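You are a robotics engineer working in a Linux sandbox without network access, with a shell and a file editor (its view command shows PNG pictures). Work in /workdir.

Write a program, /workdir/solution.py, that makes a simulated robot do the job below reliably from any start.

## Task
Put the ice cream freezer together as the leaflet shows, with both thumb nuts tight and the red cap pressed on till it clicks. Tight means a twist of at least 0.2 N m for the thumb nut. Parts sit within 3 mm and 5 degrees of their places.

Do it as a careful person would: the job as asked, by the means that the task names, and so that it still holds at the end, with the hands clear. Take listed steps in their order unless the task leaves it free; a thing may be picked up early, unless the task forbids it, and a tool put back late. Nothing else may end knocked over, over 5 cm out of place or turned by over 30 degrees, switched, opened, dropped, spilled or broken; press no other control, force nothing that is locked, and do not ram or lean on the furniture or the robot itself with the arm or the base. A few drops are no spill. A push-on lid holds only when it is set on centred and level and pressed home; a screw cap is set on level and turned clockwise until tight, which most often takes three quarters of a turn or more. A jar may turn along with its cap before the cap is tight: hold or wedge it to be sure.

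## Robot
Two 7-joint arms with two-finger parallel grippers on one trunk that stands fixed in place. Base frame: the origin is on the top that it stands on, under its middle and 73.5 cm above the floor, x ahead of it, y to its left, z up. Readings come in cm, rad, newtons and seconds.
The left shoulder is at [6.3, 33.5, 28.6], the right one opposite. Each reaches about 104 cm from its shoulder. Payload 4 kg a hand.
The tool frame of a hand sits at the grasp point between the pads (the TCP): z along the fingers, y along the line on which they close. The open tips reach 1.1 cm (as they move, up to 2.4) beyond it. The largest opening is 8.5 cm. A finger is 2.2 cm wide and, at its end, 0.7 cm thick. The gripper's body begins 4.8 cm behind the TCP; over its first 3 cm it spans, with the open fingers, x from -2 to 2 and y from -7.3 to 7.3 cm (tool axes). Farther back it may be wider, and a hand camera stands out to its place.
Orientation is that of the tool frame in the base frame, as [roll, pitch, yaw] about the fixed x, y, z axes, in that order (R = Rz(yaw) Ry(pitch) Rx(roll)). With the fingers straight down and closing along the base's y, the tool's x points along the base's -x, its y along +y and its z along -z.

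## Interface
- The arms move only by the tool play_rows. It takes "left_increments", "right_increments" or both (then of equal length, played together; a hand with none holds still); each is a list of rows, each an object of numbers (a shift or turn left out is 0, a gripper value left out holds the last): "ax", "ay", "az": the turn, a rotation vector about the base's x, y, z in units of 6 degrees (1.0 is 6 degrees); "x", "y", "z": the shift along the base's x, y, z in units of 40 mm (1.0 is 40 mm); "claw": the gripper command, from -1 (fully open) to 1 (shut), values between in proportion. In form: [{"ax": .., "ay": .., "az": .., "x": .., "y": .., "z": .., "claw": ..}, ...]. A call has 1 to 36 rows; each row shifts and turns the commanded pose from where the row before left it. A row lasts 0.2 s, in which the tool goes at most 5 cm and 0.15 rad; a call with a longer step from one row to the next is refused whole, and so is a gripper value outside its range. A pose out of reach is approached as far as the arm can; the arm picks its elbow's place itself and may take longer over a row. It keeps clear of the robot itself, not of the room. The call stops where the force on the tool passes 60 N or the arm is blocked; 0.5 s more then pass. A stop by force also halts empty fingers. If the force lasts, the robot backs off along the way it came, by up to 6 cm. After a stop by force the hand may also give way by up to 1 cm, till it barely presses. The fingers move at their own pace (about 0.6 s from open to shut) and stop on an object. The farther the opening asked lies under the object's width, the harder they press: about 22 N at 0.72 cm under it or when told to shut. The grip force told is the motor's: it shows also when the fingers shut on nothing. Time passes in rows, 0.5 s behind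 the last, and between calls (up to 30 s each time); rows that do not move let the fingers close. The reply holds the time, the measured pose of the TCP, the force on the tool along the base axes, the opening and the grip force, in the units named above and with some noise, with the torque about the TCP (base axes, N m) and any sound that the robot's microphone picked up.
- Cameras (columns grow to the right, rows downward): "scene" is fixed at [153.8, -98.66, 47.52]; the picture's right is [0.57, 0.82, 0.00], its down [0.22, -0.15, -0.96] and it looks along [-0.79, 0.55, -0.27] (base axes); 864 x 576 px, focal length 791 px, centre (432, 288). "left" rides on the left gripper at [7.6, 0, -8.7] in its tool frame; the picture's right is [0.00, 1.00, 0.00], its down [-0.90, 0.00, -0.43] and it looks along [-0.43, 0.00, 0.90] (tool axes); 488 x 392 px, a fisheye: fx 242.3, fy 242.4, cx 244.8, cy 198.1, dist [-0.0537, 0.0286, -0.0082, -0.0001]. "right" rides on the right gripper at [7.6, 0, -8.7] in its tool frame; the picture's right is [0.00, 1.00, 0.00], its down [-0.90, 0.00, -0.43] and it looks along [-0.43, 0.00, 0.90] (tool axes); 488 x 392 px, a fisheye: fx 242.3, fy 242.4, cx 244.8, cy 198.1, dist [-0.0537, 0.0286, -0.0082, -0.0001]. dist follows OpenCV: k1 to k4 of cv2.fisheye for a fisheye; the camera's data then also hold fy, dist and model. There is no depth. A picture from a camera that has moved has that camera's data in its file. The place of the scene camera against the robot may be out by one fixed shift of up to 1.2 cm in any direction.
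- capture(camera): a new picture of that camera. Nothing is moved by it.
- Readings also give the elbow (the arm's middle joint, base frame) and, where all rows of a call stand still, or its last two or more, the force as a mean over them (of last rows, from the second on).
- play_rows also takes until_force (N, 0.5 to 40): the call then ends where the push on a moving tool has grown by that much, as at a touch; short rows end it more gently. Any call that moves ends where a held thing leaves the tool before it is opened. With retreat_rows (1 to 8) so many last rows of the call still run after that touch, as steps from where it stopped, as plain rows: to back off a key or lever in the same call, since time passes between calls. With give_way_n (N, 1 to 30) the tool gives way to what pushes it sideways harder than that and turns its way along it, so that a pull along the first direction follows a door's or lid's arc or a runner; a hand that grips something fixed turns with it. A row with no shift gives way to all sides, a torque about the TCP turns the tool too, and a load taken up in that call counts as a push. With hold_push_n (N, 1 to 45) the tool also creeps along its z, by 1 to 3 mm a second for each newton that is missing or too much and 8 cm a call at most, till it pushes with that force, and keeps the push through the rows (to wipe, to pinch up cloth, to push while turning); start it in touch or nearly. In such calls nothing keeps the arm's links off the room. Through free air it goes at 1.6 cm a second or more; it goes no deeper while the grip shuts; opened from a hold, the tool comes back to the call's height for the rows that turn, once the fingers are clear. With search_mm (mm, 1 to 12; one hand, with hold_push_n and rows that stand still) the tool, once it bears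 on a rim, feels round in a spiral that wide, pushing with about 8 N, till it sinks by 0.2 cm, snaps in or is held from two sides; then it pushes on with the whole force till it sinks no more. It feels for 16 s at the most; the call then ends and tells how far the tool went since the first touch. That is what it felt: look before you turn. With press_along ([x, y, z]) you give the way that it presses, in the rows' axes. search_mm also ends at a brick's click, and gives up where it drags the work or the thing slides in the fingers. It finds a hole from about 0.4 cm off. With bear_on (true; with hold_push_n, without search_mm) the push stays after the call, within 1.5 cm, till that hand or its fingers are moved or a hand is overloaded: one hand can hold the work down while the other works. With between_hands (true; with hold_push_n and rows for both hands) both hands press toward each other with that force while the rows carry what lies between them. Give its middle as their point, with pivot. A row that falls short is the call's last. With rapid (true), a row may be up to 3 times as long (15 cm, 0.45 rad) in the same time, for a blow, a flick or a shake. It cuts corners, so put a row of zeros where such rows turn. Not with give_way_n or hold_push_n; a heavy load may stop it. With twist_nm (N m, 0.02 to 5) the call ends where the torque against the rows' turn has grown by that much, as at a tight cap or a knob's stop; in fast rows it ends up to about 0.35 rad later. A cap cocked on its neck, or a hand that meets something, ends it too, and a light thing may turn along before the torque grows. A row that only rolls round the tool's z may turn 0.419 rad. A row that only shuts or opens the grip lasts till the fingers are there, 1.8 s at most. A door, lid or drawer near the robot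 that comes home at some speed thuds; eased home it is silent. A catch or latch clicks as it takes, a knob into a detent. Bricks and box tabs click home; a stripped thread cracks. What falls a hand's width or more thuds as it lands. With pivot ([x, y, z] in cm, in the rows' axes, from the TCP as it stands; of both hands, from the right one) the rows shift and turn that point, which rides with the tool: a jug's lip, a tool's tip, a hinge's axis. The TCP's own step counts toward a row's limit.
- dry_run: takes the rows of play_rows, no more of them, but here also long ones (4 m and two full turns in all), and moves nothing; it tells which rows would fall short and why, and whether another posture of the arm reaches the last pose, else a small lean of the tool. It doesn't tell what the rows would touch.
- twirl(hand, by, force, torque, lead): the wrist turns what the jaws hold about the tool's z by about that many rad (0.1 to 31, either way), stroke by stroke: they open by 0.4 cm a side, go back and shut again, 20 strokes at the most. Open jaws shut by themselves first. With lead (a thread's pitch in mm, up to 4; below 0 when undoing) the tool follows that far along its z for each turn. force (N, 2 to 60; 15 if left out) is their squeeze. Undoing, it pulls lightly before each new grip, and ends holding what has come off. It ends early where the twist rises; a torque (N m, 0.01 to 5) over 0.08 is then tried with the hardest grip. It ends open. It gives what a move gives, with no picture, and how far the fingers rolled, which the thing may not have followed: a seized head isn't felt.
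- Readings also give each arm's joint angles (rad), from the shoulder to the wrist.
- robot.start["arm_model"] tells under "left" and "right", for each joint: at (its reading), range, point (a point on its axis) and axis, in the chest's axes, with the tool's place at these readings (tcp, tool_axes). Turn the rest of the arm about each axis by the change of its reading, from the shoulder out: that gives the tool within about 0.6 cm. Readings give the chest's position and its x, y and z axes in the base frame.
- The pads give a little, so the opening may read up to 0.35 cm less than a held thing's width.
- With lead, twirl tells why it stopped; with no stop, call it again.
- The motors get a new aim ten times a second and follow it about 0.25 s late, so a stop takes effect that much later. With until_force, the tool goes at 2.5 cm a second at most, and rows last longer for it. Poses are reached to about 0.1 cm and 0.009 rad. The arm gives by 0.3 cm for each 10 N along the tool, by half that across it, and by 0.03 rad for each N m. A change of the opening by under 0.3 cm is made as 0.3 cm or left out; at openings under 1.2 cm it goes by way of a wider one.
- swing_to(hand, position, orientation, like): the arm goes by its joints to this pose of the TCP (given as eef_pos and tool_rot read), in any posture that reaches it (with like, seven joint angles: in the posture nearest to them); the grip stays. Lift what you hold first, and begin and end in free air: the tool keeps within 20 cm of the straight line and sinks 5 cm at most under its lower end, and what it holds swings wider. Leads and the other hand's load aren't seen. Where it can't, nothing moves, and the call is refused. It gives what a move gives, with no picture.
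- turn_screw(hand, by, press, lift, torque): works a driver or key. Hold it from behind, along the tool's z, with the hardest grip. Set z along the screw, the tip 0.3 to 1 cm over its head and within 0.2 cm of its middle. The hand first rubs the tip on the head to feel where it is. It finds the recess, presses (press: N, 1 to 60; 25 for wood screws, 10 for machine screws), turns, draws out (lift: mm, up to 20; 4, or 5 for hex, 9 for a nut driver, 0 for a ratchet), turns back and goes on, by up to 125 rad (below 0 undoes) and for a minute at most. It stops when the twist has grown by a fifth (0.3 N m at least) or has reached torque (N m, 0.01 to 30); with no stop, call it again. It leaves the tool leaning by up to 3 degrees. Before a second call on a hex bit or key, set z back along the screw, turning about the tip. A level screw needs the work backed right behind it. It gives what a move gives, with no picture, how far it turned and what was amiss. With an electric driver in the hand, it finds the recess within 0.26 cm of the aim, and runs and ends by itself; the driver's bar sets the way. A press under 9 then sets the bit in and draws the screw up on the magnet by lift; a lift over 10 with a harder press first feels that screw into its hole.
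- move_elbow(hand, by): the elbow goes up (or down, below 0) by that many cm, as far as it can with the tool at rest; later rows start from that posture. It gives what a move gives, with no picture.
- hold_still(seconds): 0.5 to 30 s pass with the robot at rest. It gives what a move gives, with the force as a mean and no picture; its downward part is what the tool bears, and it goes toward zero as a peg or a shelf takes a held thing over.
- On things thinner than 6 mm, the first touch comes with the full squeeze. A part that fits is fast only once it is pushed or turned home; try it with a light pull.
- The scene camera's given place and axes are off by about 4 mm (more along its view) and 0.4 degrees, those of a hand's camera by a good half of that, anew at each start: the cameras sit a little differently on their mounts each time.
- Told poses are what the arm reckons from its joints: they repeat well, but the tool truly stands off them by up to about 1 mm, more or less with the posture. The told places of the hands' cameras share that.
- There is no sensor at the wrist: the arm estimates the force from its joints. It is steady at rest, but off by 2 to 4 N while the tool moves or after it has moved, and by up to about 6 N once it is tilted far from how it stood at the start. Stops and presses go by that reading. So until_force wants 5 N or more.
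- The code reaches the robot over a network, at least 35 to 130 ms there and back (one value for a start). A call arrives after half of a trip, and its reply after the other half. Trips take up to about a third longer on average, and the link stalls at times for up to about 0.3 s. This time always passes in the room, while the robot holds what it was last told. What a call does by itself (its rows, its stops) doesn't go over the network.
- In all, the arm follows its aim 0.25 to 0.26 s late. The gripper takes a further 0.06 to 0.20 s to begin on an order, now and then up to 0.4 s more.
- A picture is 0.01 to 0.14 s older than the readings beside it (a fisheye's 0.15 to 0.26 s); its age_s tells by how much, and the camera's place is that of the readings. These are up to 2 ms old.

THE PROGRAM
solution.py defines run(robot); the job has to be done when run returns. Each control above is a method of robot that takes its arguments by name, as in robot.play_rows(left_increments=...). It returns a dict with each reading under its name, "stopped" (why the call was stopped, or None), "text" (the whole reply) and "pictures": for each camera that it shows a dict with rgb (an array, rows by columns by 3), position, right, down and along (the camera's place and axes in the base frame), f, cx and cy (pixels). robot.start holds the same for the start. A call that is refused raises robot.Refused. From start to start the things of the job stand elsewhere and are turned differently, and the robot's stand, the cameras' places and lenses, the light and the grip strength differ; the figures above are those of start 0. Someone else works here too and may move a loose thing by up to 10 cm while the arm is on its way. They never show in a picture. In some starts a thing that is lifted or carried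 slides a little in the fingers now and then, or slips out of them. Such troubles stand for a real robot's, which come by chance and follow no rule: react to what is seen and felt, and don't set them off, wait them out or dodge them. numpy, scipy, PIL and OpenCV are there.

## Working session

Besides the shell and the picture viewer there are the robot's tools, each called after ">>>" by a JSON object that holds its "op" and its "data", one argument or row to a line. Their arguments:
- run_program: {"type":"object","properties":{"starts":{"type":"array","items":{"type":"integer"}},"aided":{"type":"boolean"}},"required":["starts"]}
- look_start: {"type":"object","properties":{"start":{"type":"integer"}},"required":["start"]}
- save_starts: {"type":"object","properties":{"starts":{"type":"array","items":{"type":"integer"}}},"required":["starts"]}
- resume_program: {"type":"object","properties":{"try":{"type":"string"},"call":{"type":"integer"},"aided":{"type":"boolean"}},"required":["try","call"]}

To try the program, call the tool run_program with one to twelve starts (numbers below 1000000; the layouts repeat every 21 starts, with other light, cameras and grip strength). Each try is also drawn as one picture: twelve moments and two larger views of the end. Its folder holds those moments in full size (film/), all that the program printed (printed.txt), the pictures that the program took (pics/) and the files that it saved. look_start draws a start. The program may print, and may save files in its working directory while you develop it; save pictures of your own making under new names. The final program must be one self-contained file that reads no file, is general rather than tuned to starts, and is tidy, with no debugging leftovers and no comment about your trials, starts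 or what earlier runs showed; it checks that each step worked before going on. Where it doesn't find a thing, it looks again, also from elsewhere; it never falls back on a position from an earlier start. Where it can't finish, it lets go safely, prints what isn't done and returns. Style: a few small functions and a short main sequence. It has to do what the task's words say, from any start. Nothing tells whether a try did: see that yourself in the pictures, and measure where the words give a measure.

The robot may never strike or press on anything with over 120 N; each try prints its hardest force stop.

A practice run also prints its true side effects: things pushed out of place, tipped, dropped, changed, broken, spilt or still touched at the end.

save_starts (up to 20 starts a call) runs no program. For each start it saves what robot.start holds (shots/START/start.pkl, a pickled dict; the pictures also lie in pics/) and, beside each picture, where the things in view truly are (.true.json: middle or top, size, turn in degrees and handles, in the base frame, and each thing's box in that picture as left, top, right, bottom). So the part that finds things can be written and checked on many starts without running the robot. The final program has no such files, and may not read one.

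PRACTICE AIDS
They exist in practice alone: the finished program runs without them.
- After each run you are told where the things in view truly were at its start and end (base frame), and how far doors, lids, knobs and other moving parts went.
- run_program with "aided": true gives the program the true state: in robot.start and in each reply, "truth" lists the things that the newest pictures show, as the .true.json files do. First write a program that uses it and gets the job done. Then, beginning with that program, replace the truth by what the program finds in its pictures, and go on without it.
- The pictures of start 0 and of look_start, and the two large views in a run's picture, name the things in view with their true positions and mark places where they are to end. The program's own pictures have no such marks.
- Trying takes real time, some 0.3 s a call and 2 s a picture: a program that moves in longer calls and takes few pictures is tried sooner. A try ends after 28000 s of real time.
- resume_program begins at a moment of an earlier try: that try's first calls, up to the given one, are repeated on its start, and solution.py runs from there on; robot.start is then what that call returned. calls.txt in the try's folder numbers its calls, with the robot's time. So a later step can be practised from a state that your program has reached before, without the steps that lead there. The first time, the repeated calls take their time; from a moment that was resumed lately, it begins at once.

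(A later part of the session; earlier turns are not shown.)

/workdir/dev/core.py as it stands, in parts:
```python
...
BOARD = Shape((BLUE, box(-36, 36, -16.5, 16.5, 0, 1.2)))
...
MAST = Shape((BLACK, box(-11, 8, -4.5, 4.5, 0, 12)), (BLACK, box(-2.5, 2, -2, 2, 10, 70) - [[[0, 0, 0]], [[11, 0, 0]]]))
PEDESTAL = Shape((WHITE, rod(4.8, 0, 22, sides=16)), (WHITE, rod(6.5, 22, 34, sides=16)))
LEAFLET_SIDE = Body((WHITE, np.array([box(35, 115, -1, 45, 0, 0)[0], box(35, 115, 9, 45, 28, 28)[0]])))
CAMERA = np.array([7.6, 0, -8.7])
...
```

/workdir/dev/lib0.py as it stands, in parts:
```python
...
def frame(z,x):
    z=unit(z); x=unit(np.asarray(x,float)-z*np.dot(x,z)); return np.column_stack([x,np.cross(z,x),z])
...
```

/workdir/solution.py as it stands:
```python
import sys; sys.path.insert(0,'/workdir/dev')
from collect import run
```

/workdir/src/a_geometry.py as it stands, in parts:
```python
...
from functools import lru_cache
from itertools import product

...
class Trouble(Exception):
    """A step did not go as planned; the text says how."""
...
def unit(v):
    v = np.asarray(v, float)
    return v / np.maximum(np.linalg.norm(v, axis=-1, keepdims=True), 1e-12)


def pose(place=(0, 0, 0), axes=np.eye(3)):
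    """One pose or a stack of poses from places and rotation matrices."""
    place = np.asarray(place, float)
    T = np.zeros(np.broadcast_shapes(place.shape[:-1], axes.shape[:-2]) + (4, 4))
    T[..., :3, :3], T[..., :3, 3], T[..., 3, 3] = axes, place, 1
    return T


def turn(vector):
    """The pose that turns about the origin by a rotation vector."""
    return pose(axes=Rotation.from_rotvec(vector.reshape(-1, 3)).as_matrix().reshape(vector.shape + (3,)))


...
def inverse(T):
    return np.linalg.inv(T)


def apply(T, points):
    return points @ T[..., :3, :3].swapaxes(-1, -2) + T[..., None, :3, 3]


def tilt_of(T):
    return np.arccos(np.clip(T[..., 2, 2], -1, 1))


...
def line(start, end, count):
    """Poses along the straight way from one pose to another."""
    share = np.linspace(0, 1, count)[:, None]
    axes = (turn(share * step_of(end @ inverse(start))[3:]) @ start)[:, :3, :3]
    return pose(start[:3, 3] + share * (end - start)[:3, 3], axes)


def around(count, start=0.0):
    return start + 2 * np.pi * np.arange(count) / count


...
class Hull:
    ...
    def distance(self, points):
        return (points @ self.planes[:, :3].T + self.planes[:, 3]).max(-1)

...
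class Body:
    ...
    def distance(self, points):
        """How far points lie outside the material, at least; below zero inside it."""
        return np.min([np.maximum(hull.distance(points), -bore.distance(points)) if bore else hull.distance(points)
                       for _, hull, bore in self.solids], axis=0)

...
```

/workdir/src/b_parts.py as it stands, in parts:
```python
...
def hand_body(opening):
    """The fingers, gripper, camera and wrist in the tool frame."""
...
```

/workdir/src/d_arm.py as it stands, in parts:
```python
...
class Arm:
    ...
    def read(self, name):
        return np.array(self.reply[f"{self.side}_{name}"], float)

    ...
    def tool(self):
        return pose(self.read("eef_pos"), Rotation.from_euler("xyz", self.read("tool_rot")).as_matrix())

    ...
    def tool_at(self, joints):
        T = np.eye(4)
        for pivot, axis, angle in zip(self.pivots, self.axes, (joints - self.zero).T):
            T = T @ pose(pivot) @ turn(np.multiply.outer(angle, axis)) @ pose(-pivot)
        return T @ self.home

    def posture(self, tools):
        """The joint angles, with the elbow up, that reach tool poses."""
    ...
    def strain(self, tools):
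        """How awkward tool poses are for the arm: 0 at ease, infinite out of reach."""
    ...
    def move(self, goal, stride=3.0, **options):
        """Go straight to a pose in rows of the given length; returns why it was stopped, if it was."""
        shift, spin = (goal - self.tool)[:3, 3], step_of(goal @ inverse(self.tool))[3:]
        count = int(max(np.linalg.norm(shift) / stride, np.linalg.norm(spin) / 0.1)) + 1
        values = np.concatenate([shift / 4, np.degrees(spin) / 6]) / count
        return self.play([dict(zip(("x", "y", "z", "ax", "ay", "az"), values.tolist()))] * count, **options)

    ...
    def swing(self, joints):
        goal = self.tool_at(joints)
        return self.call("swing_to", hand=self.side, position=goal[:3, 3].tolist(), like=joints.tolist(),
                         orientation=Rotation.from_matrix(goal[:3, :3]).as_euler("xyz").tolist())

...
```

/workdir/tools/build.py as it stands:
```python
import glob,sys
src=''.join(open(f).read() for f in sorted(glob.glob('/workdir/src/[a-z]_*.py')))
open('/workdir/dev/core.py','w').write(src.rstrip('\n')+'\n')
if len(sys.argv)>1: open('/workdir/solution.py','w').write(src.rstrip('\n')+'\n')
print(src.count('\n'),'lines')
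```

>>> {"op": "run_program", "data": {
  "starts": [0,2,3],
  "aided": true
}}

```text
start 0: the program ran to its end; ended at 254 s after 138 calls; force stops 0; side effects: none; picture: runs/028_start0/film.png
truly, at the start (base frame, cm): pine freezer tub middle [51.0, -17.0, 10.0], turned 0.0 degrees; cream can middle [31.0, -12.5, 7.3], turned 179.0 degrees; dasher middle [19.3, -13.5, 10.3], turned 28.0 degrees; can lid middle [19.0, -30.6, 2.4], turned -67.0 degrees; top bridge middle [75.2, -21.8, 2.3], turned -21.0 degrees; freezer crank middle [89.8, -37.0, 1.6], turned 66.0 degrees; thumb nut middle [37.9, -37.4, 2.0], turned -167.0 degrees; thumb nut middle [79.1, -37.0, 2.0], turned -47.0 degrees; crank cap middle [33.2, -28.8, 2.1], turned -40.0 degrees; leaflet middle [64.3, 14.0, 13.3], turned -12.0 degrees; blue pastry board middle [51.0, -21.0, 0.6], turned 0.0 degrees
truly, at the end (base frame, cm): pine freezer tub middle [51.0, -17.0, 10.0], turned 0.0 degrees; cream can middle [31.0, -12.5, 7.3], turned 179.0 degrees; dasher middle [19.3, -13.5, 10.3], turned 28.0 degrees; can lid middle [19.0, -30.6, 2.4], turned -67.0 degrees; top bridge middle [75.2, -21.8, 2.3], turned -21.0 degrees; freezer crank middle [89.8, -37.0, 1.6], turned 66.0 degrees; thumb nut middle [37.9, -37.4, 2.0], turned -167.0 degrees; thumb nut middle [79.1, -37.0, 2.0], turned -47.0 degrees; crank cap middle [27.6, -28.6, 2.1], turned -48.0 degrees; blue pastry board middle [51.0, -21.0, 0.6], turned 0.0 degrees; mill crank middle [43.0, 45.9, 39.7], turned to 0.0 degrees (shut 0.0, open 360.0); green cutting board middle [51.0, -11.5, -14.5], turned 0.0 degrees; hand coffee mill middle [43.0, 52.0, 26.5], turned -90.0 degrees; pot grate middle [51.0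, -11.5, -27.0], turned 0.0 degrees
truly, parts that move: mill crank turns from 0 (shut) to 360 (open) degrees: 0 at the start, 0 to 0 on the way, 0 at the end; grounds drawer slides from 0 (shut) to 80 (open) mm: -0 at the start, -0 to -0 on the way, -0 at the end
done 36 254.1 117

start 2: the program ran to its end; ended at 286 s after 142 calls; force stops 0; side effects: none; picture: runs/028_start2/film.png
truly, at the start (base frame, cm): pine freezer tub middle [50.0, -15.7, 10.0], turned 0.0 degrees; cream can middle [30.3, -15.9, 7.3], turned -87.0 degrees; dasher middle [0.2, -13.7, 2.0], turned 98.0 degrees; can lid middle [54.1, -34.3, 2.4], turned -43.0 degrees; top bridge middle [73.8, -23.2, 2.3], turned 0.0 degrees; freezer crank middle [73.0, -14.1, 4.1], turned -81.0 degrees; thumb nut middle [87.2, -27.7, 1.0], turned -2.0 degrees; thumb nut middle [39.0, -35.6, 2.0], turned -13.0 degrees; crank cap middle [34.8, -30.0, 2.1], turned 54.0 degrees; blue pastry board middle [50.0, -19.7, 0.6], turned 0.0 degrees; leaflet middle [79.4, 13.0, 13.3], turned 7.0 degrees
truly, at the end (base frame, cm): pine freezer tub middle [50.0, -15.7, 10.0], turned 0.0 degrees; cream can middle [30.3, -15.9, 7.3], turned -87.0 degrees; dasher middle [0.2, -13.7, 2.0], turned 98.0 degrees; can lid middle [54.1, -34.3, 2.4], turned -43.0 degrees; top bridge middle [73.8, -23.2, 2.3], turned 0.0 degrees; freezer crank middle [73.0, -14.1, 4.1], turned -81.0 degrees; thumb nut middle [87.2, -27.7, 1.0], turned -2.0 degrees; thumb nut middle [39.0, -35.6, 2.0], turned -13.0 degrees; crank cap middle [34.8, -30.0, 2.1], turned 54.0 degrees; mill crank middle [43.0, 45.9, 39.7], turned to 0.0 degrees (shut 0.0, open 360.0); blue pastry board middle [50.0, -19.7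, 0.6], turned 0.0 degrees; hand coffee mill middle [43.0, 52.0, 26.5], turned -90.0 degrees; grounds drawer middle [40.8, 52.0, 19.8], slid to -0.0 (shut 0.0, open 8.0)
truly, parts that move: mill crank turns from 0 (shut) to 360 (open) degrees: 0 at the start, 0 to 0 on the way, 0 at the end; grounds drawer slides from 0 (shut) to 80 (open) mm: -0 at the start, -0 to -0 on the way, -0 at the end
done 36 285.7 574

start 3: the program ran to its end; ended at 268 s after 144 calls; force stops 0; side effects: none; picture: runs/028_start3/film.png
truly, at the start (base frame, cm): pine freezer tub middle [48.6, -24.1, 10.0], turned 83.0 degrees; cream can middle [32.2, -10.1, 7.3], turned -3.0 degrees; dasher middle [1.5, -22.3, 2.0], turned -93.0 degrees; can lid middle [22.0, -31.3, 2.4], turned 0.0 degrees; top bridge middle [74.8, -18.5, 2.3], turned -143.0 degrees; freezer crank middle [64.9, -34.3, 4.1], turned -132.0 degrees; thumb nut middle [81.5, -38.6, 1.1], turned -46.0 degrees; thumb nut middle [90.3, -33.1, 0.8], turned -143.0 degrees; crank cap middle [32.6, -27.4, 2.1], turned -179.0 degrees; leaflet middle [78.0, 14.4, 13.3], turned -8.0 degrees; blue pastry board middle [51.0, -21.0, 0.6], turned 0.0 degrees
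truly, at the end (base frame, cm): pine freezer tub middle [48.6, -24.1, 10.0], turned 83.0 degrees; cream can middle [32.2, -10.1, 7.3], turned -3.0 degrees; dasher middle [1.5, -22.3, 2.0], turned -93.0 degrees; can lid middle [22.0, -31.3, 2.4], turned 0.0 degrees; top bridge middle [74.8, -18.5, 2.3], turned -143.0 degrees; freezer crank middle [64.9, -34.3, 4.1], turned -132.0 degrees; thumb nut middle [81.5, -38.6, 1.1], turned -46.0 degrees; thumb nut middle [90.3, -33.1, 0.8], turned -143.0 degrees; crank cap middle [32.6, -27.4, 2.1], turned -179.0 degrees; mill crank middle [43.0, 45.9, 39.7], turned to 0.0 degrees (shut 0.0, open 360.0); blue pastry board middle [51.0, -21.0, 0.6], turned 0.0 degrees; hand coffee mill middle [43.0, 52.0, 26.5], turned -90.0 degrees; grounds drawer middle [40.7, 52.0, 19.8], slid to -0.0 (shut 0.0, open 8.0)
truly, parts that move: mill crank turns from 0 (shut) to 360 (open) degrees: 0 at the start, 0 to 0 on the way, 0 at the end; grounds drawer slides from 0 (shut) to 80 (open) mm: -0 at the start, -0 to -0 on the way, -0 at the end
done 36 268.3 127
```

```bash
cd /workdir; ls runs | tail -3
```

```text
028_start0
028_start2
028_start3
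```

```bash
cd /workdir; sed -n 6,20p runs/028_start2/log.txt; grep dasher runs/028_start3/log.txt
```

```text
survey [ 30.9 -12.2  26.9] [ 0.5  0.3 -0.6  1.7  0.4  1.5 -0.4] 34.6 19
survey [ 12.4 -17.2  26.9] [ 0.3 -0.  -0.6  2.1 -0.1  1.4 -0.1] 38.3 21
survey [ 23.1 -36.7  29.9] [-0.3 -0.   0.   2.  -0.1  1.5 -0.4] 43.2 25
pine freezer tub [ 51.5 -20.8  28.1] [ 0.1  0.4  0.   1.5 -0.4  1.2 -2.3] 52.0 30
pine freezer tub [42.4 -9.2 28.1] [ 0.8  0.5 -0.   1.4  0.3  1.5 -0.8] 59.6 33
pine freezer tub [ 60.  -27.2  22.7] [-0.   0.9 -0.   0.8 -0.2  1.7  0.8] 68.6 37
pine freezer tub [ 41.3 -12.9  24.7] [0.8 0.2 0.  1.9 0.4 1.  2.2] 76.3 41
cream can [ 28.5 -14.1  20.9] [0.7 0.1 0.  2.1 0.  0.9 1.7] 79.9 43
cream can [ 39.4 -23.5  21.3] [ 0.3  0.2 -0.   2.   0.   1.   1.3] 85.6 45
cream can [ 27.2 -29.   17. ] [-0.   0.1  0.3  2.4 -0.5  0.9  0.7] 93.0 49
dasher [ 11.1 -15.   18.2] [ 0.7  0.4 -0.3  2.1 -0.2  1.3  0.7] 98.1 51
dasher [  2.4 -13.7  19.6] [ 1.7 -0.1 -0.1  2.4 -0.   0.9  1.4] 107.7 56
dasher [ -6.9 -13.5  16.5] [2.3 0.3 0.  2.1 0.1 1.1 1.6] 118.9 61
can lid [ 51.7 -36.2  14.7] [0.5 0.4 0.3 2.3 1.9 0.4 1.8] 169.7 524
can lid [ 54.2 -33.   15.5] [0.2 0.6 0.  1.6 0.4 1.  1.1] 182.5 529
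dasher [  5.3 -15.7  20.1] [ 0.8  0.3 -0.3  2.2 -0.3  1.3 -0.9] 98.1 52
dasher [ -3.2 -17.5  25.1] [ 2.  -0.3 -0.1  2.3 -0.   1.1  0.3] 113.1 60
dasher [  9.8 -11.7  12.6] [ 1.1  0.3 -0.   2.3 -0.2  0.9  1.4] 126.2 66
```

```bash
cd /workdir && cat > src/e_cell.py <<'EOF'
# ---------------------------------------------------------------- moving among the things

DOWN = turn(np.pi * Y)
GUARD_N = 12.0


class Thing:
    """Something on the table; its pose is None while it has not been found."""

    def __init__(self, name, shape, place=None):
        self.name, self.shape, self.pose = name, shape, place

    @property
    def centre(self):
        return apply(self.pose, self.shape.middle[None])[0]

    def hides(self, points, eye):
        local = apply(inverse(self.pose), np.vstack([points, eye]))
        return self.shape.hides(local[:-1], local[-1])


class Obstacles:
    """The table and the things on it, as they stand at one moment."""

    def __init__(self, board, things):
        cloud = np.concatenate([apply(thing.pose, thing.shape.cloud) for thing in things])
        self.cloud = cloud[np.unique((cloud / 0.4).round().astype(int) @ [1 << 20, 1 << 10, 1], return_index=True)[1]]
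        self.to_board = None if board.pose is None else inverse(board.pose)

    def gap(self, body, T):
        """How far a body at a pose keeps from all of it, up to 5 cm."""
        corners, near = apply(T, body.corners), apply(inverse(T), self.cloud)
        near = near[((near > body.corners.min(0) - 5) & (near < body.corners.max(0) + 5)).all(1)]
        gaps = [corners[:, 2], body.distance(near), LEAFLET_SIDE.distance(corners)]
        if self.to_board is not None:
            gaps.append(BOARD.distance(apply(self.to_board, corners)))
        return np.concatenate(gaps).min(initial=5)


class Mover:
    """Moves the arm so that the hand and what it holds keep clear of all that is known."""

    def __init__(self, arm, board, things):
        self.arm, self.board, self.things = arm, board, things
        self.fixed = [Thing("mast", MAST, pose()), Thing("pedestal", PEDESTAL, pose(arm.shoulder * [1, 1, 0]))]
        self.held, self.in_hand = None, None

    def standing(self, *others):
        """The things with a known place, but for the held one and those given."""
        return [thing for thing in self.things if thing.pose is not None and thing not in (self.held, *others)]

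    def obstacles(self, *ignored):
        return Obstacles(self.board, self.standing(*ignored) + self.fixed)

    def hand(self, opening=None):
        return hand_body(round(4 * (self.arm.opening if opening is None else opening)) / 4)

    def load(self):
        """The hand and what it holds, each with its pose in the tool frame."""
        return [(self.hand(), pose())] + ([(self.held.shape, self.in_hand)] if self.held else [])

    def headroom(self, tools):
        """How far the hand and its load stay above the tallest thing."""
        tallest = max([20] + [apply(thing.pose, thing.shape.corners)[:, 2].max() for thing in self.standing()])
        return np.min([apply(tools @ mount, body.corners)[..., 2].min(-1) for body, mount in self.load()], 0) - tallest

    def is_free(self, path, obstacles):
        """Whether the hand and its load keep 2.5 cm clear along a path, or as much as at its ends."""
        for body, mount in self.load():
            least = min(2.5, *(obstacles.gap(body, tool @ mount) for tool in path[[0, -1]])) - 0.2
            if any(obstacles.gap(body, tool @ mount) < least for tool in path[1:-1]):
                return False
        return True

    def is_straight(self, start, goal, obstacles):
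        """Whether the arm can go straight from one pose to another."""
        path = line(start, goal, 4 + int(np.linalg.norm((goal - start)[:3, 3]) / 2))
        smooth = np.abs(np.diff(self.arm.posture(path), axis=0)).max() < 0.7
        return smooth and np.isfinite(self.arm.strain(path[1:-1])).all() and self.is_free(path, obstacles)

    def way_up(self, tool, headroom, obstacles):
        """A pose above everything that lies straight from the given one, or None."""
        rise = max(headroom - self.headroom(tool), 0) * Z
        inward = unit((self.arm.shoulder - tool[:3, 3]) * [1, 1, 0])
        for aside in (0, 7, -7, 14, -14, 21, 28):
            high = pose(rise + aside * inward) @ tool
            if np.isfinite(self.arm.strain(high)) and self.is_straight(tool, high, obstacles):
                return high
        return None

    def swings(self, begin, end, obstacles):
        """Postures that lead from one to another above everything, with the arm folded if need be."""
        folds = [[np.array([ends[0], -0.3, 0, 1.6, 0, 1.84, spin]) for ends in (begin, end)]
                 for spin in ((begin[6] + end[6]) / 2, 0, 1.5, -1.5, 2.7, -2.7)]
        for stops in ([begin, *detour, end] for detour in [[], *folds]):
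            path = self.arm.tool_at(np.concatenate([np.linspace(a, b, 20) for a, b in zip(stops, stops[1:])]))
            if self.headroom(path).min() > 2 and self.is_free(path, obstacles):
                return stops[1:]
        return None

    def route(self, goal):
        """The legs of a way to a pose, straight if it is near, else up, over and down; or None."""
        start, joints, obstacles = self.arm.tool, self.arm.read("joint angles"), self.obstacles()
        if np.abs(self.arm.posture(goal) - joints).max() < 1 and self.is_straight(start, goal, obstacles):
            return [goal]
        for headroom in (3, 8):
            first, second = (self.way_up(tool, headroom, obstacles) for tool in (start, goal))
            if first is not None and second is not None:
                begin = joints + self.arm.posture(first) - self.arm.posture(start)
                if stops := self.swings(begin, self.arm.posture(second), obstacles):
                    return [first, *stops, goal]
        return None

    def check(self, stopped):
        if self.held and self.arm.opening < 0.15 or "left the tool" in stopped:
            self.held = None
            raise Trouble("it slipped out of the fingers")
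        if stopped:
            raise Trouble(f"the arm was stopped: {stopped}")

    def glide(self, goal):
        """A straight move; down among the things it is slow and ends at any touch."""
        way = (goal - self.arm.tool)[:3, 3]
        careful = way[2] < -0.3 * np.linalg.norm(way) and self.headroom(goal) < 2
        self.check(self.arm.move(goal, stride=2.0, **({"until_force": GUARD_N} if careful else {})))

    def follow(self, legs):
        if legs is None:
            raise Trouble("there is no free way for the arm")
        for leg in legs:
            if leg.ndim == 1:
                self.check(self.arm.swing(leg))
            else:
                self.glide(leg)

    def travel(self, goal):
        self.follow(self.route(goal))

    def viewpoints(self, target, distance, eyes, spin):
        """Tool poses that aim the camera at a point, the best first."""
        leans = [0 * Z] + [lean * turn(a * Z)[:3, 0] for lean in (0.35, 0.7) for a in around(6)]
        axes = np.array([turn(lean) @ turn(yaw * Z) @ DOWN for lean in leans for yaw in around(8)])[:, None, None, :3, :3]
        gazes = unit(list(product((0, -0.2, -0.45), (-0.4, 0, 0.4), [1])))[:, None]
        ranges = distance * np.array([1, 1.3, 1.7])
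        sights = (axes @ gazes[..., None])[..., 0]
        tools = pose(target - ranges[:, None] * sights - axes @ CAMERA, axes)
        joints = self.arm.posture(tools)
        cost = (self.arm.strain(tools) + tilt_of(tools @ DOWN) + 3 * ranges / distance + np.abs(gazes[..., 1])
                + 8 * np.maximum(sights[..., 2] + 0.75, 0) + 0.7 * np.abs(joints - self.arm.read("joint angles")).max(-1))
        for eye in eyes:
            cost = cost + 4 * np.exp(8 * (sights @ unit(target - eye) - 1))
        if spin is not None:
            cost = cost + 3 * np.abs(joints[..., 6] - spin)
        return tools.reshape(-1, 4, 4)[np.argsort(cost, axis=None)[:np.isfinite(cost).sum()]]

    def face(self, target, distance, eyes, subject=None, spin=None):
        """Go where the camera sees a point, and not from the places it was seen from before."""
        tools, obstacles = self.viewpoints(target, distance, eyes, spin), self.obstacles()
        if subject is None:
            tools = tools[self.headroom(tools) > 3]
        others = self.standing(subject) + self.fixed if subject else []
        usable = (tool for tool in tools if obstacles.gap(self.hand(), tool) > 3.5
                  and not any(other.hides(target[None], apply(tool, CAMERA[None])).any() for other in others))
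        self.follow(next(filter(None, map(self.route, islice(usable, 20))), None))


EOF
sed -i 's/from itertools import product/from itertools import islice, product/' src/a_geometry.py; python tools/build.py
```

```text
507 lines
```

>>> {"op": "run_program", "data": {
  "starts": [1,4,5,6,7,8,10,14,17,18,19,20],
  "aided": true
}}

```text
start 1: the program ran to its end; ended at 289 s after 158 calls; force stops 0; side effects: none; picture: runs/029_start1/film.png
truly, at the start (base frame, cm): pine freezer tub middle [48.1, -16.5, 10.0], turned 0.0 degrees; cream can middle [29.5, -10.2, 7.3], turned 97.0 degrees; dasher middle [-3.3, -15.8, 2.0], turned 100.0 degrees; can lid middle [19.2, -31.0, 2.4], turned 0.0 degrees; top bridge middle [71.9, -23.9, 2.3], turned 0.0 degrees; freezer crank middle [71.5, -31.8, 4.1], turned -54.0 degrees; thumb nut middle [44.0, -33.1, 2.0], turned 119.0 degrees; thumb nut middle [50.6, -34.7, 2.0], turned 66.0 degrees; crank cap middle [57.4, -28.9, 2.1], turned 67.0 degrees; leaflet middle [69.3, 13.1, 13.3], turned -4.0 degrees; blue pastry board middle [48.1, -20.5, 0.6], turned 0.0 degrees
truly, at the end (base frame, cm): pine freezer tub middle [48.1, -16.5, 10.0], turned 0.0 degrees; cream can middle [29.5, -10.2, 7.3], turned 97.0 degrees; dasher middle [-3.3, -15.8, 2.0], turned 100.0 degrees; can lid middle [19.2, -31.0, 2.4], turned 0.0 degrees; top bridge middle [71.9, -23.9, 2.3], turned 0.0 degrees; freezer crank middle [71.5, -31.8, 4.1], turned -54.0 degrees; thumb nut middle [44.0, -33.1, 2.0], turned 119.0 degrees; thumb nut middle [50.6, -34.7, 2.0], turned 66.0 degrees; crank cap middle [57.4, -28.9, 2.1], turned 67.0 degrees; blue pastry board middle [48.1, -20.5, 0.6], turned 0.0 degrees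; mill crank middle [33.0, 45.9, 39.7], turned to 0.0 degrees (shut 0.0, open 360.0); hand coffee mill middle [33.0, 52.0, 26.5], turned -90.0 degrees; mortar middle [61.0, 49.0, 20.3], turned 90.0 degrees
truly, parts that move: mill crank turns from 0 (shut) to 360 (open) degrees: 0 at the start, 0 to 0 on the way, 0 at the end; grounds drawer slides from 0 (shut) to 80 (open) mm: -0 at the start, -0 to -0 on the way, -0 at the end
done 36 289.1 135

start 4: the program ran to its end; ended at 221 s after 136 calls; force stops 0; side effects: none; picture: runs/029_start4/film.png
truly, at the start (base frame, cm): pine freezer tub middle [52.9, -14.6, 10.0], turned 1.0 degrees; cream can middle [49.5, -29.1, 7.3], turned -88.0 degrees; dasher middle [27.7, -17.2, 10.3], turned -52.0 degrees; can lid middle [20.2, -33.3, 2.2], turned -142.0 degrees; top bridge middle [76.8, -21.8, 2.3], turned 1.0 degrees; freezer crank middle [91.7, -31.2, 1.8], turned 54.0 degrees; thumb nut middle [74.0, -36.4, 1.3], turned 87.0 degrees; thumb nut middle [57.9, -34.1, 2.0], turned -108.0 degrees; crank cap middle [37.8, -25.5, 2.1], turned -174.0 degrees; blue pastry board middle [52.9, -18.6, 0.6], turned 1.0 degrees; leaflet middle [74.3, 16.3, 13.3], turned 7.0 degrees
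truly, at the end (base frame, cm): pine freezer tub middle [52.9, -14.6, 10.0], turned 1.0 degrees; cream can middle [49.5, -29.1, 7.3], turned -88.0 degrees; dasher middle [27.7, -17.2, 10.3], turned -52.0 degrees; can lid middle [20.2, -33.3, 2.2], turned -142.0 degrees; top bridge middle [76.8, -21.8, 2.3], turned 1.0 degrees; freezer crank middle [91.7, -31.2, 1.8], turned 54.0 degrees; thumb nut middle [74.0, -36.4, 1.3], turned 87.0 degrees; thumb nut middle [57.9, -34.1, 2.0], turned -108.0 degrees; crank cap middle [37.8, -25.5, 2.1], turned -174.0 degrees; blue pastry board middle [52.9, -18.6, 0.6], turned 1.0 degrees; hand coffee mill middle [43.0, 52.0, 26.5], turned -90.0 degrees; green cutting board middle [51.0, -11.5, -14.5], turned 0.0 degrees; grounds drawer middle [40.7, 52.0, 19.8], slid to -0.0 (shut 0.0, open 8.0)
truly, parts that move: mill crank turns from 0 (shut) to 360 (open) degrees: 0 at the start, 0 to 0 on the way, 0 at the end; grounds drawer slides from 0 (shut) to 80 (open) mm: -0 at the start, -0 to -0 on the way, -0 at the end
done 36 220.8 106

start 5: the program ran to its end; ended at 4 s after 4 calls; force stops 0; side effects: none; picture: runs/029_start5/film.png
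truly, at the start (base frame, cm): pine freezer tub middle [64.0, -11.6, 10.0], turned 4.0 degrees; cream can middle [38.9, -20.6, 7.3], turned 153.0 degrees; dasher middle [26.8, -8.1, 10.3], turned 150.0 degrees; can lid middle [16.4, -23.5, 2.4], turned 180.0 degrees; top bridge middle [73.3, -25.4, 2.3], turned -2.0 degrees; freezer crank middle [81.7, -36.3, 4.1], turned -92.0 degrees; thumb nut middle [62.5, -39.5, 1.3], turned -111.0 degrees; thumb nut middle [56.9, -33.5, 2.0], turned 164.0 degrees; crank cap middle [41.9, -29.1, 2.1], turned -20.0 degrees; leaflet middle [66.5, 15.5, 13.3], turned -16.0 degrees; blue pastry board middle [49.6, -21.0, 0.6], turned -2.0 degrees; mill crank middle [43.0, 45.9, 39.7], turned to 0.0 degrees (shut 0.0, open 360.0)
truly, at the end (base frame, cm): pine freezer tub middle [64.0, -11.6, 10.0], turned 4.0 degrees; cream can middle [38.9, -20.6, 7.3], turned 153.0 degrees; dasher middle [26.8, -8.1, 10.3], turned 150.0 degrees; can lid middle [16.4, -23.5, 2.4], turned 180.0 degrees; top bridge middle [73.3, -25.4, 2.3], turned -2.0 degrees; freezer crank middle [81.7, -36.3, 4.1], turned -92.0 degrees; thumb nut middle [62.5, -39.5, 1.3], turned -111.0 degrees; thumb nut middle [56.9, -33.5, 2.0], turned 164.0 degrees; crank cap middle [41.9, -29.1, 2.1], turned -20.0 degrees; mill crank middle [43.0, 45.9, 39.7], turned to 0.0 degrees (shut 0.0, open 360.0); hand coffee mill middle [43.0, 52.0, 26.5], turned -90.0 degrees; grounds drawer middle [40.8, 52.0, 19.8], slid to -0.0 (shut 0.0, open 8.0); blue pastry board middle [49.6, -21.0, 0.6], turned -2.0 degrees
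truly, parts that move: mill crank turns from 0 (shut) to 360 (open) degrees: 0 at the start, 0 to 0 on the way, 0 at the end; grounds drawer slides from 0 (shut) to 80 (open) mm: -0 at the start, -0 to -0 on the way, -0 at the end
survey there is no free way for the arm
survey there is no free way for the arm
survey there is no free way for the arm
survey there is no free way for the arm
survey there is no free way for the arm
survey there is no free way for the arm
survey there is no free way for the arm
survey there is no free way for the arm
pine freezer tub there is no free way for the arm
pine freezer tub there is no free way for the arm
pine freezer tub there is no free way for the arm
pine freezer tub there is no free way for the arm
cream can there is no free way for the arm
cream can there is no free way for the arm
cream can there is no free way for the arm
dasher there is no free way for the arm
dasher there is no free way for the arm
dasher there is no free way for the arm
can lid there is no free way for the arm
can lid there is no free way for the arm
can lid there is no free way for the arm
top bridge there is no free way for the arm
top bridge there is no free way for the arm
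top bridge there is no free way for the arm
freezer crank there is no free way for the arm
freezer crank there is no free way for the arm
freezer crank there is no free way for the arm
thumb nut there is no free way for the arm
thumb nut there is no free way for the arm
thumb nut there is no free way for the arm
thumb nut there is no free way for the arm
thumb nut there is no free way for the arm
thumb nut there is no free way for the arm
crank cap there is no free way for the arm
crank cap there is no free way for the arm
crank cap there is no free way for the arm
done 0 1.1 9

start 6: the program ran to its end; ended at 204 s after 132 calls; force stops 0; side effects: none; picture: runs/029_start6/film.png
truly, at the start (base frame, cm): pine freezer tub middle [50.4, -16.6, 10.0], turned -2.0 degrees; cream can middle [31.3, -19.4, 7.3], turned -2.0 degrees; dasher middle [29.7, -6.3, 10.3], turned 171.0 degrees; can lid middle [10.7, -16.0, 1.8], turned -120.0 degrees; top bridge middle [75.5, -24.9, 2.3], turned 161.0 degrees; freezer crank middle [90.4, -35.5, 1.3], turned -79.0 degrees; thumb nut middle [65.8, -36.9, 2.0], turned 51.0 degrees; thumb nut middle [51.2, -38.2, 1.2], turned 130.0 degrees; crank cap middle [45.5, -31.0, 2.1], turned 74.0 degrees; leaflet middle [75.0, 12.9, 13.3], turned 1.0 degrees; blue pastry board middle [50.3, -20.6, 0.6], turned -2.0 degrees
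truly, at the end (base frame, cm): pine freezer tub middle [50.4, -16.6, 10.0], turned -2.0 degrees; cream can middle [31.3, -19.4, 7.3], turned -2.0 degrees; dasher middle [29.7, -6.3, 10.3], turned 171.0 degrees; can lid middle [10.7, -16.0, 1.8], turned -120.0 degrees; top bridge middle [68.5, -27.2, 2.3], turned 162.0 degrees; freezer crank middle [90.4, -35.5, 1.3], turned -79.0 degrees; thumb nut middle [65.8, -36.9, 2.0], turned 51.0 degrees; thumb nut middle [51.2, -38.2, 1.2], turned 130.0 degrees; crank cap middle [45.5, -31.0, 2.1], turned 74.0 degrees; blue pastry board middle [50.3, -20.6, 0.6], turned -2.0 degrees; mill crank middle [43.0, 45.9, 39.7], turned to 0.0 degrees (shut 0.0, open 360.0); hand coffee mill middle [43.0, 52.0, 26.5], turned -90.0 degrees; grounds drawer middle [40.8, 52.0, 19.8], slid to -0.0 (shut 0.0, open 8.0)
truly, parts that move: mill crank turns from 0 (shut) to 360 (open) degrees: 0 at the start, 0 to 0 on the way, 0 at the end; grounds drawer slides from 0 (shut) to 80 (open) mm: -0 at the start, -0 to -0 on the way, -0 at the end
done 36 203.5 102

start 7: the program ran to its end; ended at 258 s after 144 calls; force stops 0; side effects: none; picture: runs/029_start7/film.png
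truly, at the start (base frame, cm): pine freezer tub middle [49.9, -19.5, 10.0], turned -88.0 degrees; cream can middle [32.5, -20.7, 7.3], turned -3.0 degrees; dasher middle [18.3, -14.9, 10.3], turned -79.0 degrees; can lid middle [24.3, -34.5, 2.4], turned -22.0 degrees; top bridge middle [83.6, -24.3, 2.3], turned -27.0 degrees; freezer crank middle [81.2, -36.1, 4.1], turned 65.0 degrees; thumb nut middle [72.0, -14.6, 2.0], turned 10.0 degrees; thumb nut middle [45.8, -36.0, 2.0], turned 50.0 degrees; crank cap middle [32.8, -29.3, 2.1], turned -7.0 degrees; leaflet middle [73.6, 14.3, 13.3], turned 10.0 degrees; blue pastry board middle [49.1, -21.0, 0.6], turned -2.0 degrees; mill crank middle [43.0, 45.9, 39.7], turned to 0.0 degrees (shut 0.0, open 360.0)
truly, at the end (base frame, cm): pine freezer tub middle [49.9, -19.5, 10.0], turned -88.0 degrees; cream can middle [32.5, -20.7, 7.3], turned -3.0 degrees; dasher middle [18.3, -14.9, 10.3], turned -79.0 degrees; can lid middle [24.3, -34.5, 2.4], turned -22.0 degrees; top bridge middle [83.6, -24.3, 2.3], turned -27.0 degrees; freezer crank middle [81.2, -36.1, 4.1], turned 65.0 degrees; thumb nut middle [72.0, -14.6, 2.0], turned 10.0 degrees; thumb nut middle [45.8, -36.0, 2.0], turned 50.0 degrees; crank cap middle [32.8, -29.3, 2.1], turned -7.0 degrees; mill crank middle [43.0, 45.9, 39.7], turned to 0.0 degrees (shut 0.0, open 360.0); blue pastry board middle [49.1, -21.0, 0.6], turned -2.0 degrees; hand coffee mill middle [43.0, 52.0, 26.5], turned -90.0 degrees
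truly, parts that move: mill crank turns from 0 (shut) to 360 (open) degrees: 0 at the start, 0 to 0 on the way, 0 at the end; grounds drawer slides from 0 (shut) to 80 (open) mm: -0 at the start, -0 to -0 on the way, -0 at the end
done 36 257.8 119

start 8: the program ran to its end; ended at 257 s after 138 calls; force stops 0; side effects: none; picture: runs/029_start8/film.png
truly, at the start (base frame, cm): pine freezer tub middle [52.3, -17.4, 10.0], turned 0.0 degrees; cream can middle [33.4, -18.0, 7.3], turned 90.0 degrees; dasher middle [19.5, -17.3, 10.3], turned 154.0 degrees; can lid middle [17.6, -34.5, 2.2], turned -102.0 degrees; top bridge middle [87.9, -26.3, 2.3], turned 88.0 degrees; freezer crank middle [71.6, -37.4, 4.1], turned 6.0 degrees; thumb nut middle [76.2, -31.5, 2.0], turned -169.0 degrees; thumb nut middle [73.7, -19.6, 2.0], turned 37.0 degrees; crank cap middle [42.7, -28.3, 2.1], turned 170.0 degrees; leaflet middle [75.8, 12.8, 13.3], turned -1.0 degrees; blue pastry board middle [52.3, -21.4, 0.6], turned 0.0 degrees
truly, at the end (base frame, cm): pine freezer tub middle [52.3, -17.4, 10.0], turned 0.0 degrees; cream can middle [33.4, -18.0, 7.3], turned 90.0 degrees; dasher middle [19.5, -17.3, 10.3], turned 154.0 degrees; can lid middle [17.6, -34.5, 2.2], turned -102.0 degrees; top bridge middle [87.9, -26.3, 2.3], turned 88.0 degrees; freezer crank middle [71.6, -37.4, 4.1], turned 6.0 degrees; thumb nut middle [76.2, -31.5, 2.0], turned -169.0 degrees; thumb nut middle [73.7, -19.6, 2.0], turned 37.0 degrees; crank cap middle [42.7, -28.3, 2.1], turned 170.0 degrees; mill crank middle [43.0, 45.9, 39.7], turned to 0.0 degrees (shut 0.0, open 360.0); blue pastry board middle [52.3, -21.4, 0.6], turned 0.0 degrees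; hand coffee mill middle [43.0, 52.0, 26.5], turned -90.0 degrees
truly, parts that move: mill crank turns from 0 (shut) to 360 (open) degrees: 0 at the start, 0 to 0 on the way, 0 at the end; grounds drawer slides from 0 (shut) to 80 (open) mm: -0 at the start, -0 to -0 on the way, -0 at the end
done 36 257.1 121

start 10: the program ran to its end; ended at 4 s after 4 calls; force stops 0; side effects: none; picture: runs/029_start10/film.png
truly, at the start (base frame, cm): pine freezer tub middle [55.2, -17.3, 10.0], turned 2.0 degrees; cream can middle [36.6, -30.1, 7.3], turned -28.0 degrees; dasher middle [24.2, -14.9, 10.3], turned 163.0 degrees; can lid middle [18.1, -32.5, 2.1], turned 99.0 degrees; top bridge middle [84.6, -16.1, 2.3], turned 23.0 degrees; freezer crank middle [87.7, -31.3, 4.1], turned -91.0 degrees; thumb nut middle [64.4, -34.8, 2.0], turned 60.0 degrees; thumb nut middle [75.9, -36.4, 2.0], turned -13.0 degrees; crank cap middle [52.6, -28.9, 2.1], turned 38.0 degrees; leaflet middle [70.2, 14.5, 13.3], turned -12.0 degrees; mill crank middle [43.0, 45.9, 39.7], turned to 0.0 degrees (shut 0.0, open 360.0); blue pastry board middle [55.3, -21.3, 0.6], turned 2.0 degrees
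truly, at the end (base frame, cm): pine freezer tub middle [55.2, -17.3, 10.0], turned 2.0 degrees; cream can middle [36.6, -30.1, 7.3], turned -28.0 degrees; dasher middle [24.2, -14.9, 10.3], turned 163.0 degrees; can lid middle [18.1, -32.5, 2.1], turned 99.0 degrees; top bridge middle [84.6, -16.1, 2.3], turned 23.0 degrees; freezer crank middle [87.7, -31.3, 4.1], turned -91.0 degrees; thumb nut middle [64.4, -34.8, 2.0], turned 60.0 degrees; thumb nut middle [75.9, -36.4, 2.0], turned -13.0 degrees; crank cap middle [52.6, -28.9, 2.1], turned 38.0 degrees; mill crank middle [43.0, 45.9, 39.7], turned to 0.0 degrees (shut 0.0, open 360.0); leaflet middle [70.2, 14.5, 13.3], turned -12.0 degrees; blue pastry board middle [55.3, -21.3, 0.6], turned 2.0 degrees
truly, parts that move: mill crank turns from 0 (shut) to 360 (open) degrees: 0 at the start, 0 to 0 on the way, 0 at the end
survey there is no free way for the arm
survey there is no free way for the arm
survey there is no free way for the arm
survey there is no free way for the arm
survey there is no free way for the arm
survey there is no free way for the arm
survey there is no free way for the arm
survey there is no free way for the arm
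pine freezer tub there is no free way for the arm
pine freezer tub there is no free way for the arm
pine freezer tub there is no free way for the arm
pine freezer tub there is no free way for the arm
cream can there is no free way for the arm
cream can there is no free way for the arm
cream can there is no free way for the arm
dasher there is no free way for the arm
dasher there is no free way for the arm
dasher there is no free way for the arm
can lid there is no free way for the arm
can lid there is no free way for the arm
can lid there is no free way for the arm
top bridge there is no free way for the arm
top bridge there is no free way for the arm
top bridge there is no free way for the arm
freezer crank there is no free way for the arm
freezer crank there is no free way for the arm
freezer crank there is no free way for the arm
thumb nut there is no free way for the arm
thumb nut there is no free way for the arm
thumb nut there is no free way for the arm
thumb nut there is no free way for the arm
thumb nut there is no free way for the arm
thumb nut there is no free way for the arm
crank cap there is no free way for the arm
crank cap there is no free way for the arm
crank cap there is no free way for the arm
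done 0 1.1 12

start 14: the program ran to its end; ended at 5 s after 4 calls; force stops 0; side effects: none; picture: runs/029_start14/film.png
truly, at the start (base frame, cm): pine freezer tub middle [56.8, -14.7, 10.0], turned 0.0 degrees; cream can middle [38.9, -19.1, 7.3], turned -94.0 degrees; dasher middle [39.4, -34.4, 10.3], turned -115.0 degrees; can lid middle [26.1, -14.8, 2.4], turned -4.0 degrees; top bridge middle [83.7, -15.7, 2.3], turned 48.0 degrees; freezer crank middle [76.8, -32.8, 4.1], turned 91.0 degrees; thumb nut middle [69.8, -33.7, 2.0], turned -117.0 degrees; thumb nut middle [61.8, -36.4, 1.1], turned 12.0 degrees; crank cap middle [45.3, -26.9, 2.1], turned -96.0 degrees; blue pastry board middle [56.8, -18.7, 0.6], turned 0.0 degrees; leaflet middle [74.2, 13.8, 13.3], turned 4.0 degrees
truly, at the end (base frame, cm): pine freezer tub middle [56.8, -14.7, 10.0], turned 0.0 degrees; cream can middle [38.9, -19.1, 7.3], turned -94.0 degrees; dasher middle [39.4, -34.4, 10.3], turned -115.0 degrees; can lid middle [26.1, -14.8, 2.4], turned -4.0 degrees; top bridge middle [83.7, -15.7, 2.3], turned 48.0 degrees; freezer crank middle [76.8, -32.8, 4.1], turned 91.0 degrees; thumb nut middle [69.8, -33.7, 2.0], turned -117.0 degrees; thumb nut middle [61.8, -36.4, 1.1], turned 12.0 degrees; crank cap middle [45.3, -26.9, 2.1], turned -96.0 degrees; mill crank middle [43.0, 45.9, 39.7], turned to 0.0 degrees (shut 0.0, open 360.0); hand coffee mill middle [43.0, 52.0, 26.5], turned -90.0 degrees; blue pastry board middle [56.8, -18.7, 0.6], turned 0.0 degrees
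truly, parts that move: mill crank turns from 0 (shut) to 360 (open) degrees: 0 at the start, 0 to 0 on the way, 0 at the end
survey there is no free way for the arm
survey there is no free way for the arm
survey there is no free way for the arm
survey there is no free way for the arm
survey there is no free way for the arm
survey there is no free way for the arm
survey there is no free way for the arm
survey there is no free way for the arm
pine freezer tub there is no free way for the arm
pine freezer tub there is no free way for the arm
pine freezer tub there is no free way for the arm
pine freezer tub there is no free way for the arm
cream can there is no free way for the arm
cream can there is no free way for the arm
cream can there is no free way for the arm
dasher there is no free way for the arm
dasher there is no free way for the arm
dasher there is no free way for the arm
can lid there is no free way for the arm
can lid there is no free way for the arm
can lid there is no free way for the arm
top bridge there is no free way for the arm
top bridge there is no free way for the arm
top bridge there is no free way for the arm
freezer crank there is no free way for the arm
freezer crank there is no free way for the arm
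freezer crank there is no free way for the arm
thumb nut there is no free way for the arm
thumb nut there is no free way for the arm
thumb nut there is no free way for the arm
thumb nut there is no free way for the arm
thumb nut there is no free way for the arm
thumb nut there is no free way for the arm
crank cap there is no free way for the arm
crank cap there is no free way for the arm
crank cap there is no free way for the arm
done 0 1.1 14

start 17: the program ran to its end; ended at 5 s after 4 calls; force stops 0; side effects: none; picture: runs/029_start17/film.png
truly, at the start (base frame, cm): pine freezer tub middle [52.4, -17.0, 10.0], turned -2.0 degrees; cream can middle [33.9, -20.9, 7.3], turned -157.0 degrees; dasher middle [21.3, -14.5, 10.3], turned -115.0 degrees; can lid middle [19.0, -30.6, 2.4], turned -144.0 degrees; top bridge middle [77.6, -20.5, 2.3], turned 148.0 degrees; freezer crank middle [91.5, -33.9, 1.8], turned -61.0 degrees; thumb nut middle [73.2, -39.2, 1.0], turned -141.0 degrees; thumb nut middle [62.2, -38.7, 1.3], turned -55.0 degrees; crank cap middle [42.9, -31.1, 2.1], turned -134.0 degrees; blue pastry board middle [52.3, -21.0, 0.6], turned -2.0 degrees; leaflet middle [71.7, 15.4, 13.3], turned 4.0 degrees; mill crank middle [43.0, 45.9, 39.7], turned to 0.0 degrees (shut 0.0, open 360.0)
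truly, at the end (base frame, cm): pine freezer tub middle [52.4, -17.0, 10.0], turned -2.0 degrees; cream can middle [33.9, -20.9, 7.3], turned -157.0 degrees; dasher middle [21.3, -14.5, 10.3], turned -115.0 degrees; can lid middle [19.0, -30.6, 2.4], turned -144.0 degrees; top bridge middle [77.6, -20.5, 2.3], turned 148.0 degrees; freezer crank middle [91.5, -33.9, 1.8], turned -61.0 degrees; thumb nut middle [73.2, -39.2, 1.0], turned -141.0 degrees; thumb nut middle [62.2, -38.7, 1.3], turned -55.0 degrees; crank cap middle [42.9, -31.1, 2.1], turned -134.0 degrees; mill crank middle [43.0, 45.9, 39.7], turned to 0.0 degrees (shut 0.0, open 360.0); hand coffee mill middle [43.0, 52.0, 26.5], turned -90.0 degrees; grounds drawer middle [40.7, 52.0, 19.8], slid to -0.0 (shut 0.0, open 8.0); blue pastry board middle [52.3, -21.0, 0.6], turned -2.0 degrees
truly, parts that move: mill crank turns from 0 (shut) to 360 (open) degrees: 0 at the start, 0 to 0 on the way, 0 at the end; grounds drawer slides from 0 (shut) to 80 (open) mm: -0 at the start, -0 to -0 on the way, -0 at the end
survey there is no free way for the arm
survey there is no free way for the arm
survey there is no free way for the arm
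survey there is no free way for the arm
survey there is no free way for the arm
survey there is no free way for the arm
survey there is no free way for the arm
survey there is no free way for the arm
pine freezer tub there is no free way for the arm
pine freezer tub there is no free way for the arm
pine freezer tub there is no free way for the arm
pine freezer tub there is no free way for the arm
cream can there is no free way for the arm
cream can there is no free way for the arm
cream can there is no free way for the arm
dasher there is no free way for the arm
dasher there is no free way for the arm
dasher there is no free way for the arm
can lid there is no free way for the arm
can lid there is no free way for the arm
can lid there is no free way for the arm
top bridge there is no free way for the arm
top bridge there is no free way for the arm
top bridge there is no free way for the arm
freezer crank there is no free way for the arm
freezer crank there is no free way for the arm
freezer crank there is no free way for the arm
thumb nut there is no free way for the arm
thumb nut there is no free way for the arm
thumb nut there is no free way for the arm
thumb nut there is no free way for the arm
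thumb nut there is no free way for the arm
thumb nut there is no free way for the arm
crank cap there is no free way for the arm
crank cap there is no free way for the arm
crank cap there is no free way for the arm
done 0 1.1 13

start 18: the program ran to its end; ended at 226 s after 136 calls; force stops 0; side effects: none; picture: runs/029_start18/film.png
truly, at the start (base frame, cm): pine freezer tub middle [51.7, -16.2, 10.0], turned 0.0 degrees; cream can middle [32.7, -19.8, 7.3], turned 0.0 degrees; dasher middle [19.5, -14.0, 10.3], turned -51.0 degrees; can lid middle [22.8, -30.7, 2.4], turned 0.0 degrees; top bridge middle [75.6, -23.5, 2.3], turned 0.0 degrees; freezer crank middle [91.0, -30.5, 3.5], turned 5.0 degrees; thumb nut middle [84.4, -19.0, 2.0], turned 97.0 degrees; thumb nut middle [59.0, -33.1, 2.0], turned -113.0 degrees; crank cap middle [42.6, -28.9, 2.1], turned -107.0 degrees; blue pastry board middle [51.7, -20.2, 0.6], turned 0.0 degrees; leaflet middle [75.2, 9.6, 13.3], turned 2.0 degrees
truly, at the end (base frame, cm): pine freezer tub middle [51.7, -16.2, 10.0], turned 0.0 degrees; cream can middle [32.7, -19.8, 7.3], turned 0.0 degrees; dasher middle [19.5, -14.0, 10.3], turned -51.0 degrees; can lid middle [22.8, -30.7, 2.4], turned 0.0 degrees; top bridge middle [75.6, -23.5, 2.3], turned 0.0 degrees; freezer crank middle [91.0, -30.5, 3.5], turned 5.0 degrees; thumb nut middle [84.4, -19.0, 2.0], turned 97.0 degrees; thumb nut middle [59.0, -33.1, 2.0], turned -113.0 degrees; crank cap middle [42.6, -28.9, 2.1], turned -107.0 degrees; mill crank middle [43.0, 45.9, 39.7], turned to 0.0 degrees (shut 0.0, open 360.0); blue pastry board middle [51.7, -20.2, 0.6], turned 0.0 degrees; hand coffee mill middle [43.0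, 52.0, 26.5], turned -90.0 degrees; grounds drawer middle [40.7, 52.0, 19.8], slid to -0.0 (shut 0.0, open 8.0)
truly, parts that move: mill crank turns from 0 (shut) to 360 (open) degrees: 0 at the start, 0 to 0 on the way, 0 at the end; grounds drawer slides from 0 (shut) to 80 (open) mm: -0 at the start, -0 to -0 on the way, -0 at the end
done 36 225.9 104

start 19: the program ran to its end; ended at 277 s after 146 calls; force stops 0; side effects: none; picture: runs/029_start19/film.png
truly, at the start (base frame, cm): pine freezer tub middle [45.1, -15.8, 10.0], turned -93.0 degrees; cream can middle [30.4, -19.9, 7.3], turned -1.0 degrees; dasher middle [-1.8, -17.1, 2.0], turned -115.0 degrees; can lid middle [20.5, -32.9, 2.4], turned 42.0 degrees; top bridge middle [78.9, -22.8, 2.3], turned 156.0 degrees; freezer crank middle [90.4, -33.8, 2.9], turned -66.0 degrees; thumb nut middle [55.8, -35.9, 2.0], turned 158.0 degrees; thumb nut middle [66.7, -36.2, 2.0], turned -25.0 degrees; crank cap middle [33.7, -10.6, 2.1], turned 129.0 degrees; blue pastry board middle [49.4, -20.9, 0.6], turned -1.0 degrees; leaflet middle [80.6, 10.7, 13.3], turned -4.0 degrees; green cutting board middle [51.0, -11.5, -14.5], turned 0.0 degrees
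truly, at the end (base frame, cm): pine freezer tub middle [45.1, -15.8, 10.0], turned -93.0 degrees; cream can middle [30.4, -19.9, 7.3], turned -1.0 degrees; dasher middle [-1.8, -17.1, 2.0], turned -115.0 degrees; can lid middle [20.5, -32.9, 2.4], turned 42.0 degrees; top bridge middle [78.9, -22.8, 2.3], turned 156.0 degrees; freezer crank middle [90.4, -33.8, 2.9], turned -66.0 degrees; thumb nut middle [55.8, -35.9, 2.0], turned 158.0 degrees; thumb nut middle [66.7, -36.2, 2.0], turned -25.0 degrees; crank cap middle [33.7, -10.6, 2.1], turned 129.0 degrees; mill crank middle [43.0, 45.9, 39.7], turned to 0.0 degrees (shut 0.0, open 360.0); blue pastry board middle [49.4, -20.9, 0.6], turned -1.0 degrees; green cutting board middle [51.0, -11.5, -14.5], turned 0.0 degrees; hand coffee mill middle [43.0, 52.0, 26.5], turned -90.0 degrees; pot grate middle [51.0, -11.5, -27.0], turned 0.0 degrees; scrap tray middle [29.0, -12.5, -35.4], turned 0.0 degrees
truly, parts that move: mill crank turns from 0 (shut) to 360 (open) degrees: 0 at the start, 0 to 0 on the way, 0 at the end; grounds drawer slides from 0 (shut) to 80 (open) mm: -0 at the start, -0 to -0 on the way, -0 at the end
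done 36 276.7 124

start 20: the program ran to its end; ended at 242 s after 142 calls; force stops 0; side effects: none; picture: runs/029_start20/film.png
truly, at the start (base frame, cm): pine freezer tub middle [51.7, -16.0, 10.0], turned -1.0 degrees; cream can middle [31.8, -13.5, 7.3], turned -78.0 degrees; dasher middle [3.6, -24.8, 2.0], turned 122.0 degrees; can lid middle [18.8, -30.3, 2.4], turned 65.0 degrees; top bridge middle [77.8, -21.9, 2.3], turned -2.0 degrees; freezer crank middle [82.4, -31.1, 4.1], turned -28.0 degrees; thumb nut middle [61.8, -32.7, 2.0], turned 11.0 degrees; thumb nut middle [70.5, -38.7, 0.8], turned 88.0 degrees; crank cap middle [52.8, -30.0, 2.1], turned 119.0 degrees; leaflet middle [73.9, 12.0, 13.3], turned 4.0 degrees; blue pastry board middle [51.6, -20.0, 0.6], turned -1.0 degrees
truly, at the end (base frame, cm): pine freezer tub middle [51.7, -16.0, 10.0], turned -1.0 degrees; cream can middle [31.8, -13.5, 7.3], turned -78.0 degrees; dasher middle [3.6, -24.8, 2.0], turned 122.0 degrees; can lid middle [18.8, -30.3, 2.4], turned 65.0 degrees; top bridge middle [77.8, -21.9, 2.3], turned -2.0 degrees; freezer crank middle [82.4, -31.1, 4.1], turned -28.0 degrees; thumb nut middle [61.8, -32.7, 2.0], turned 11.0 degrees; thumb nut middle [70.5, -38.7, 0.8], turned 88.0 degrees; crank cap middle [52.8, -30.0, 2.1], turned 119.0 degrees; blue pastry board middle [51.6, -20.0, 0.6], turned -1.0 degrees; mill crank middle [43.0, 45.9, 39.7], turned to 0.0 degrees (shut 0.0, open 360.0); hand coffee mill middle [43.0, 52.0, 26.5], turned -90.0 degrees
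truly, parts that move: mill crank turns from 0 (shut) to 360 (open) degrees: 0 at the start, 0 to 0 on the way, 0 at the end; grounds drawer slides from 0 (shut) to 80 (open) mm: -0 at the start, -0 to -0 on the way, -0 at the end
done 36 242.3 117
```

```bash
cd /workdir; ls runs | tail -12; free -m
```

```text
029_start1
029_start10
029_start14
029_start17
029_start18
029_start19
029_start20
029_start4
029_start5
029_start6
029_start7
029_start8
               total        used        free      shared  buff/cache   available
Mem:            3984         368        3279          13         562        3616
Swap:              0           0           0
```

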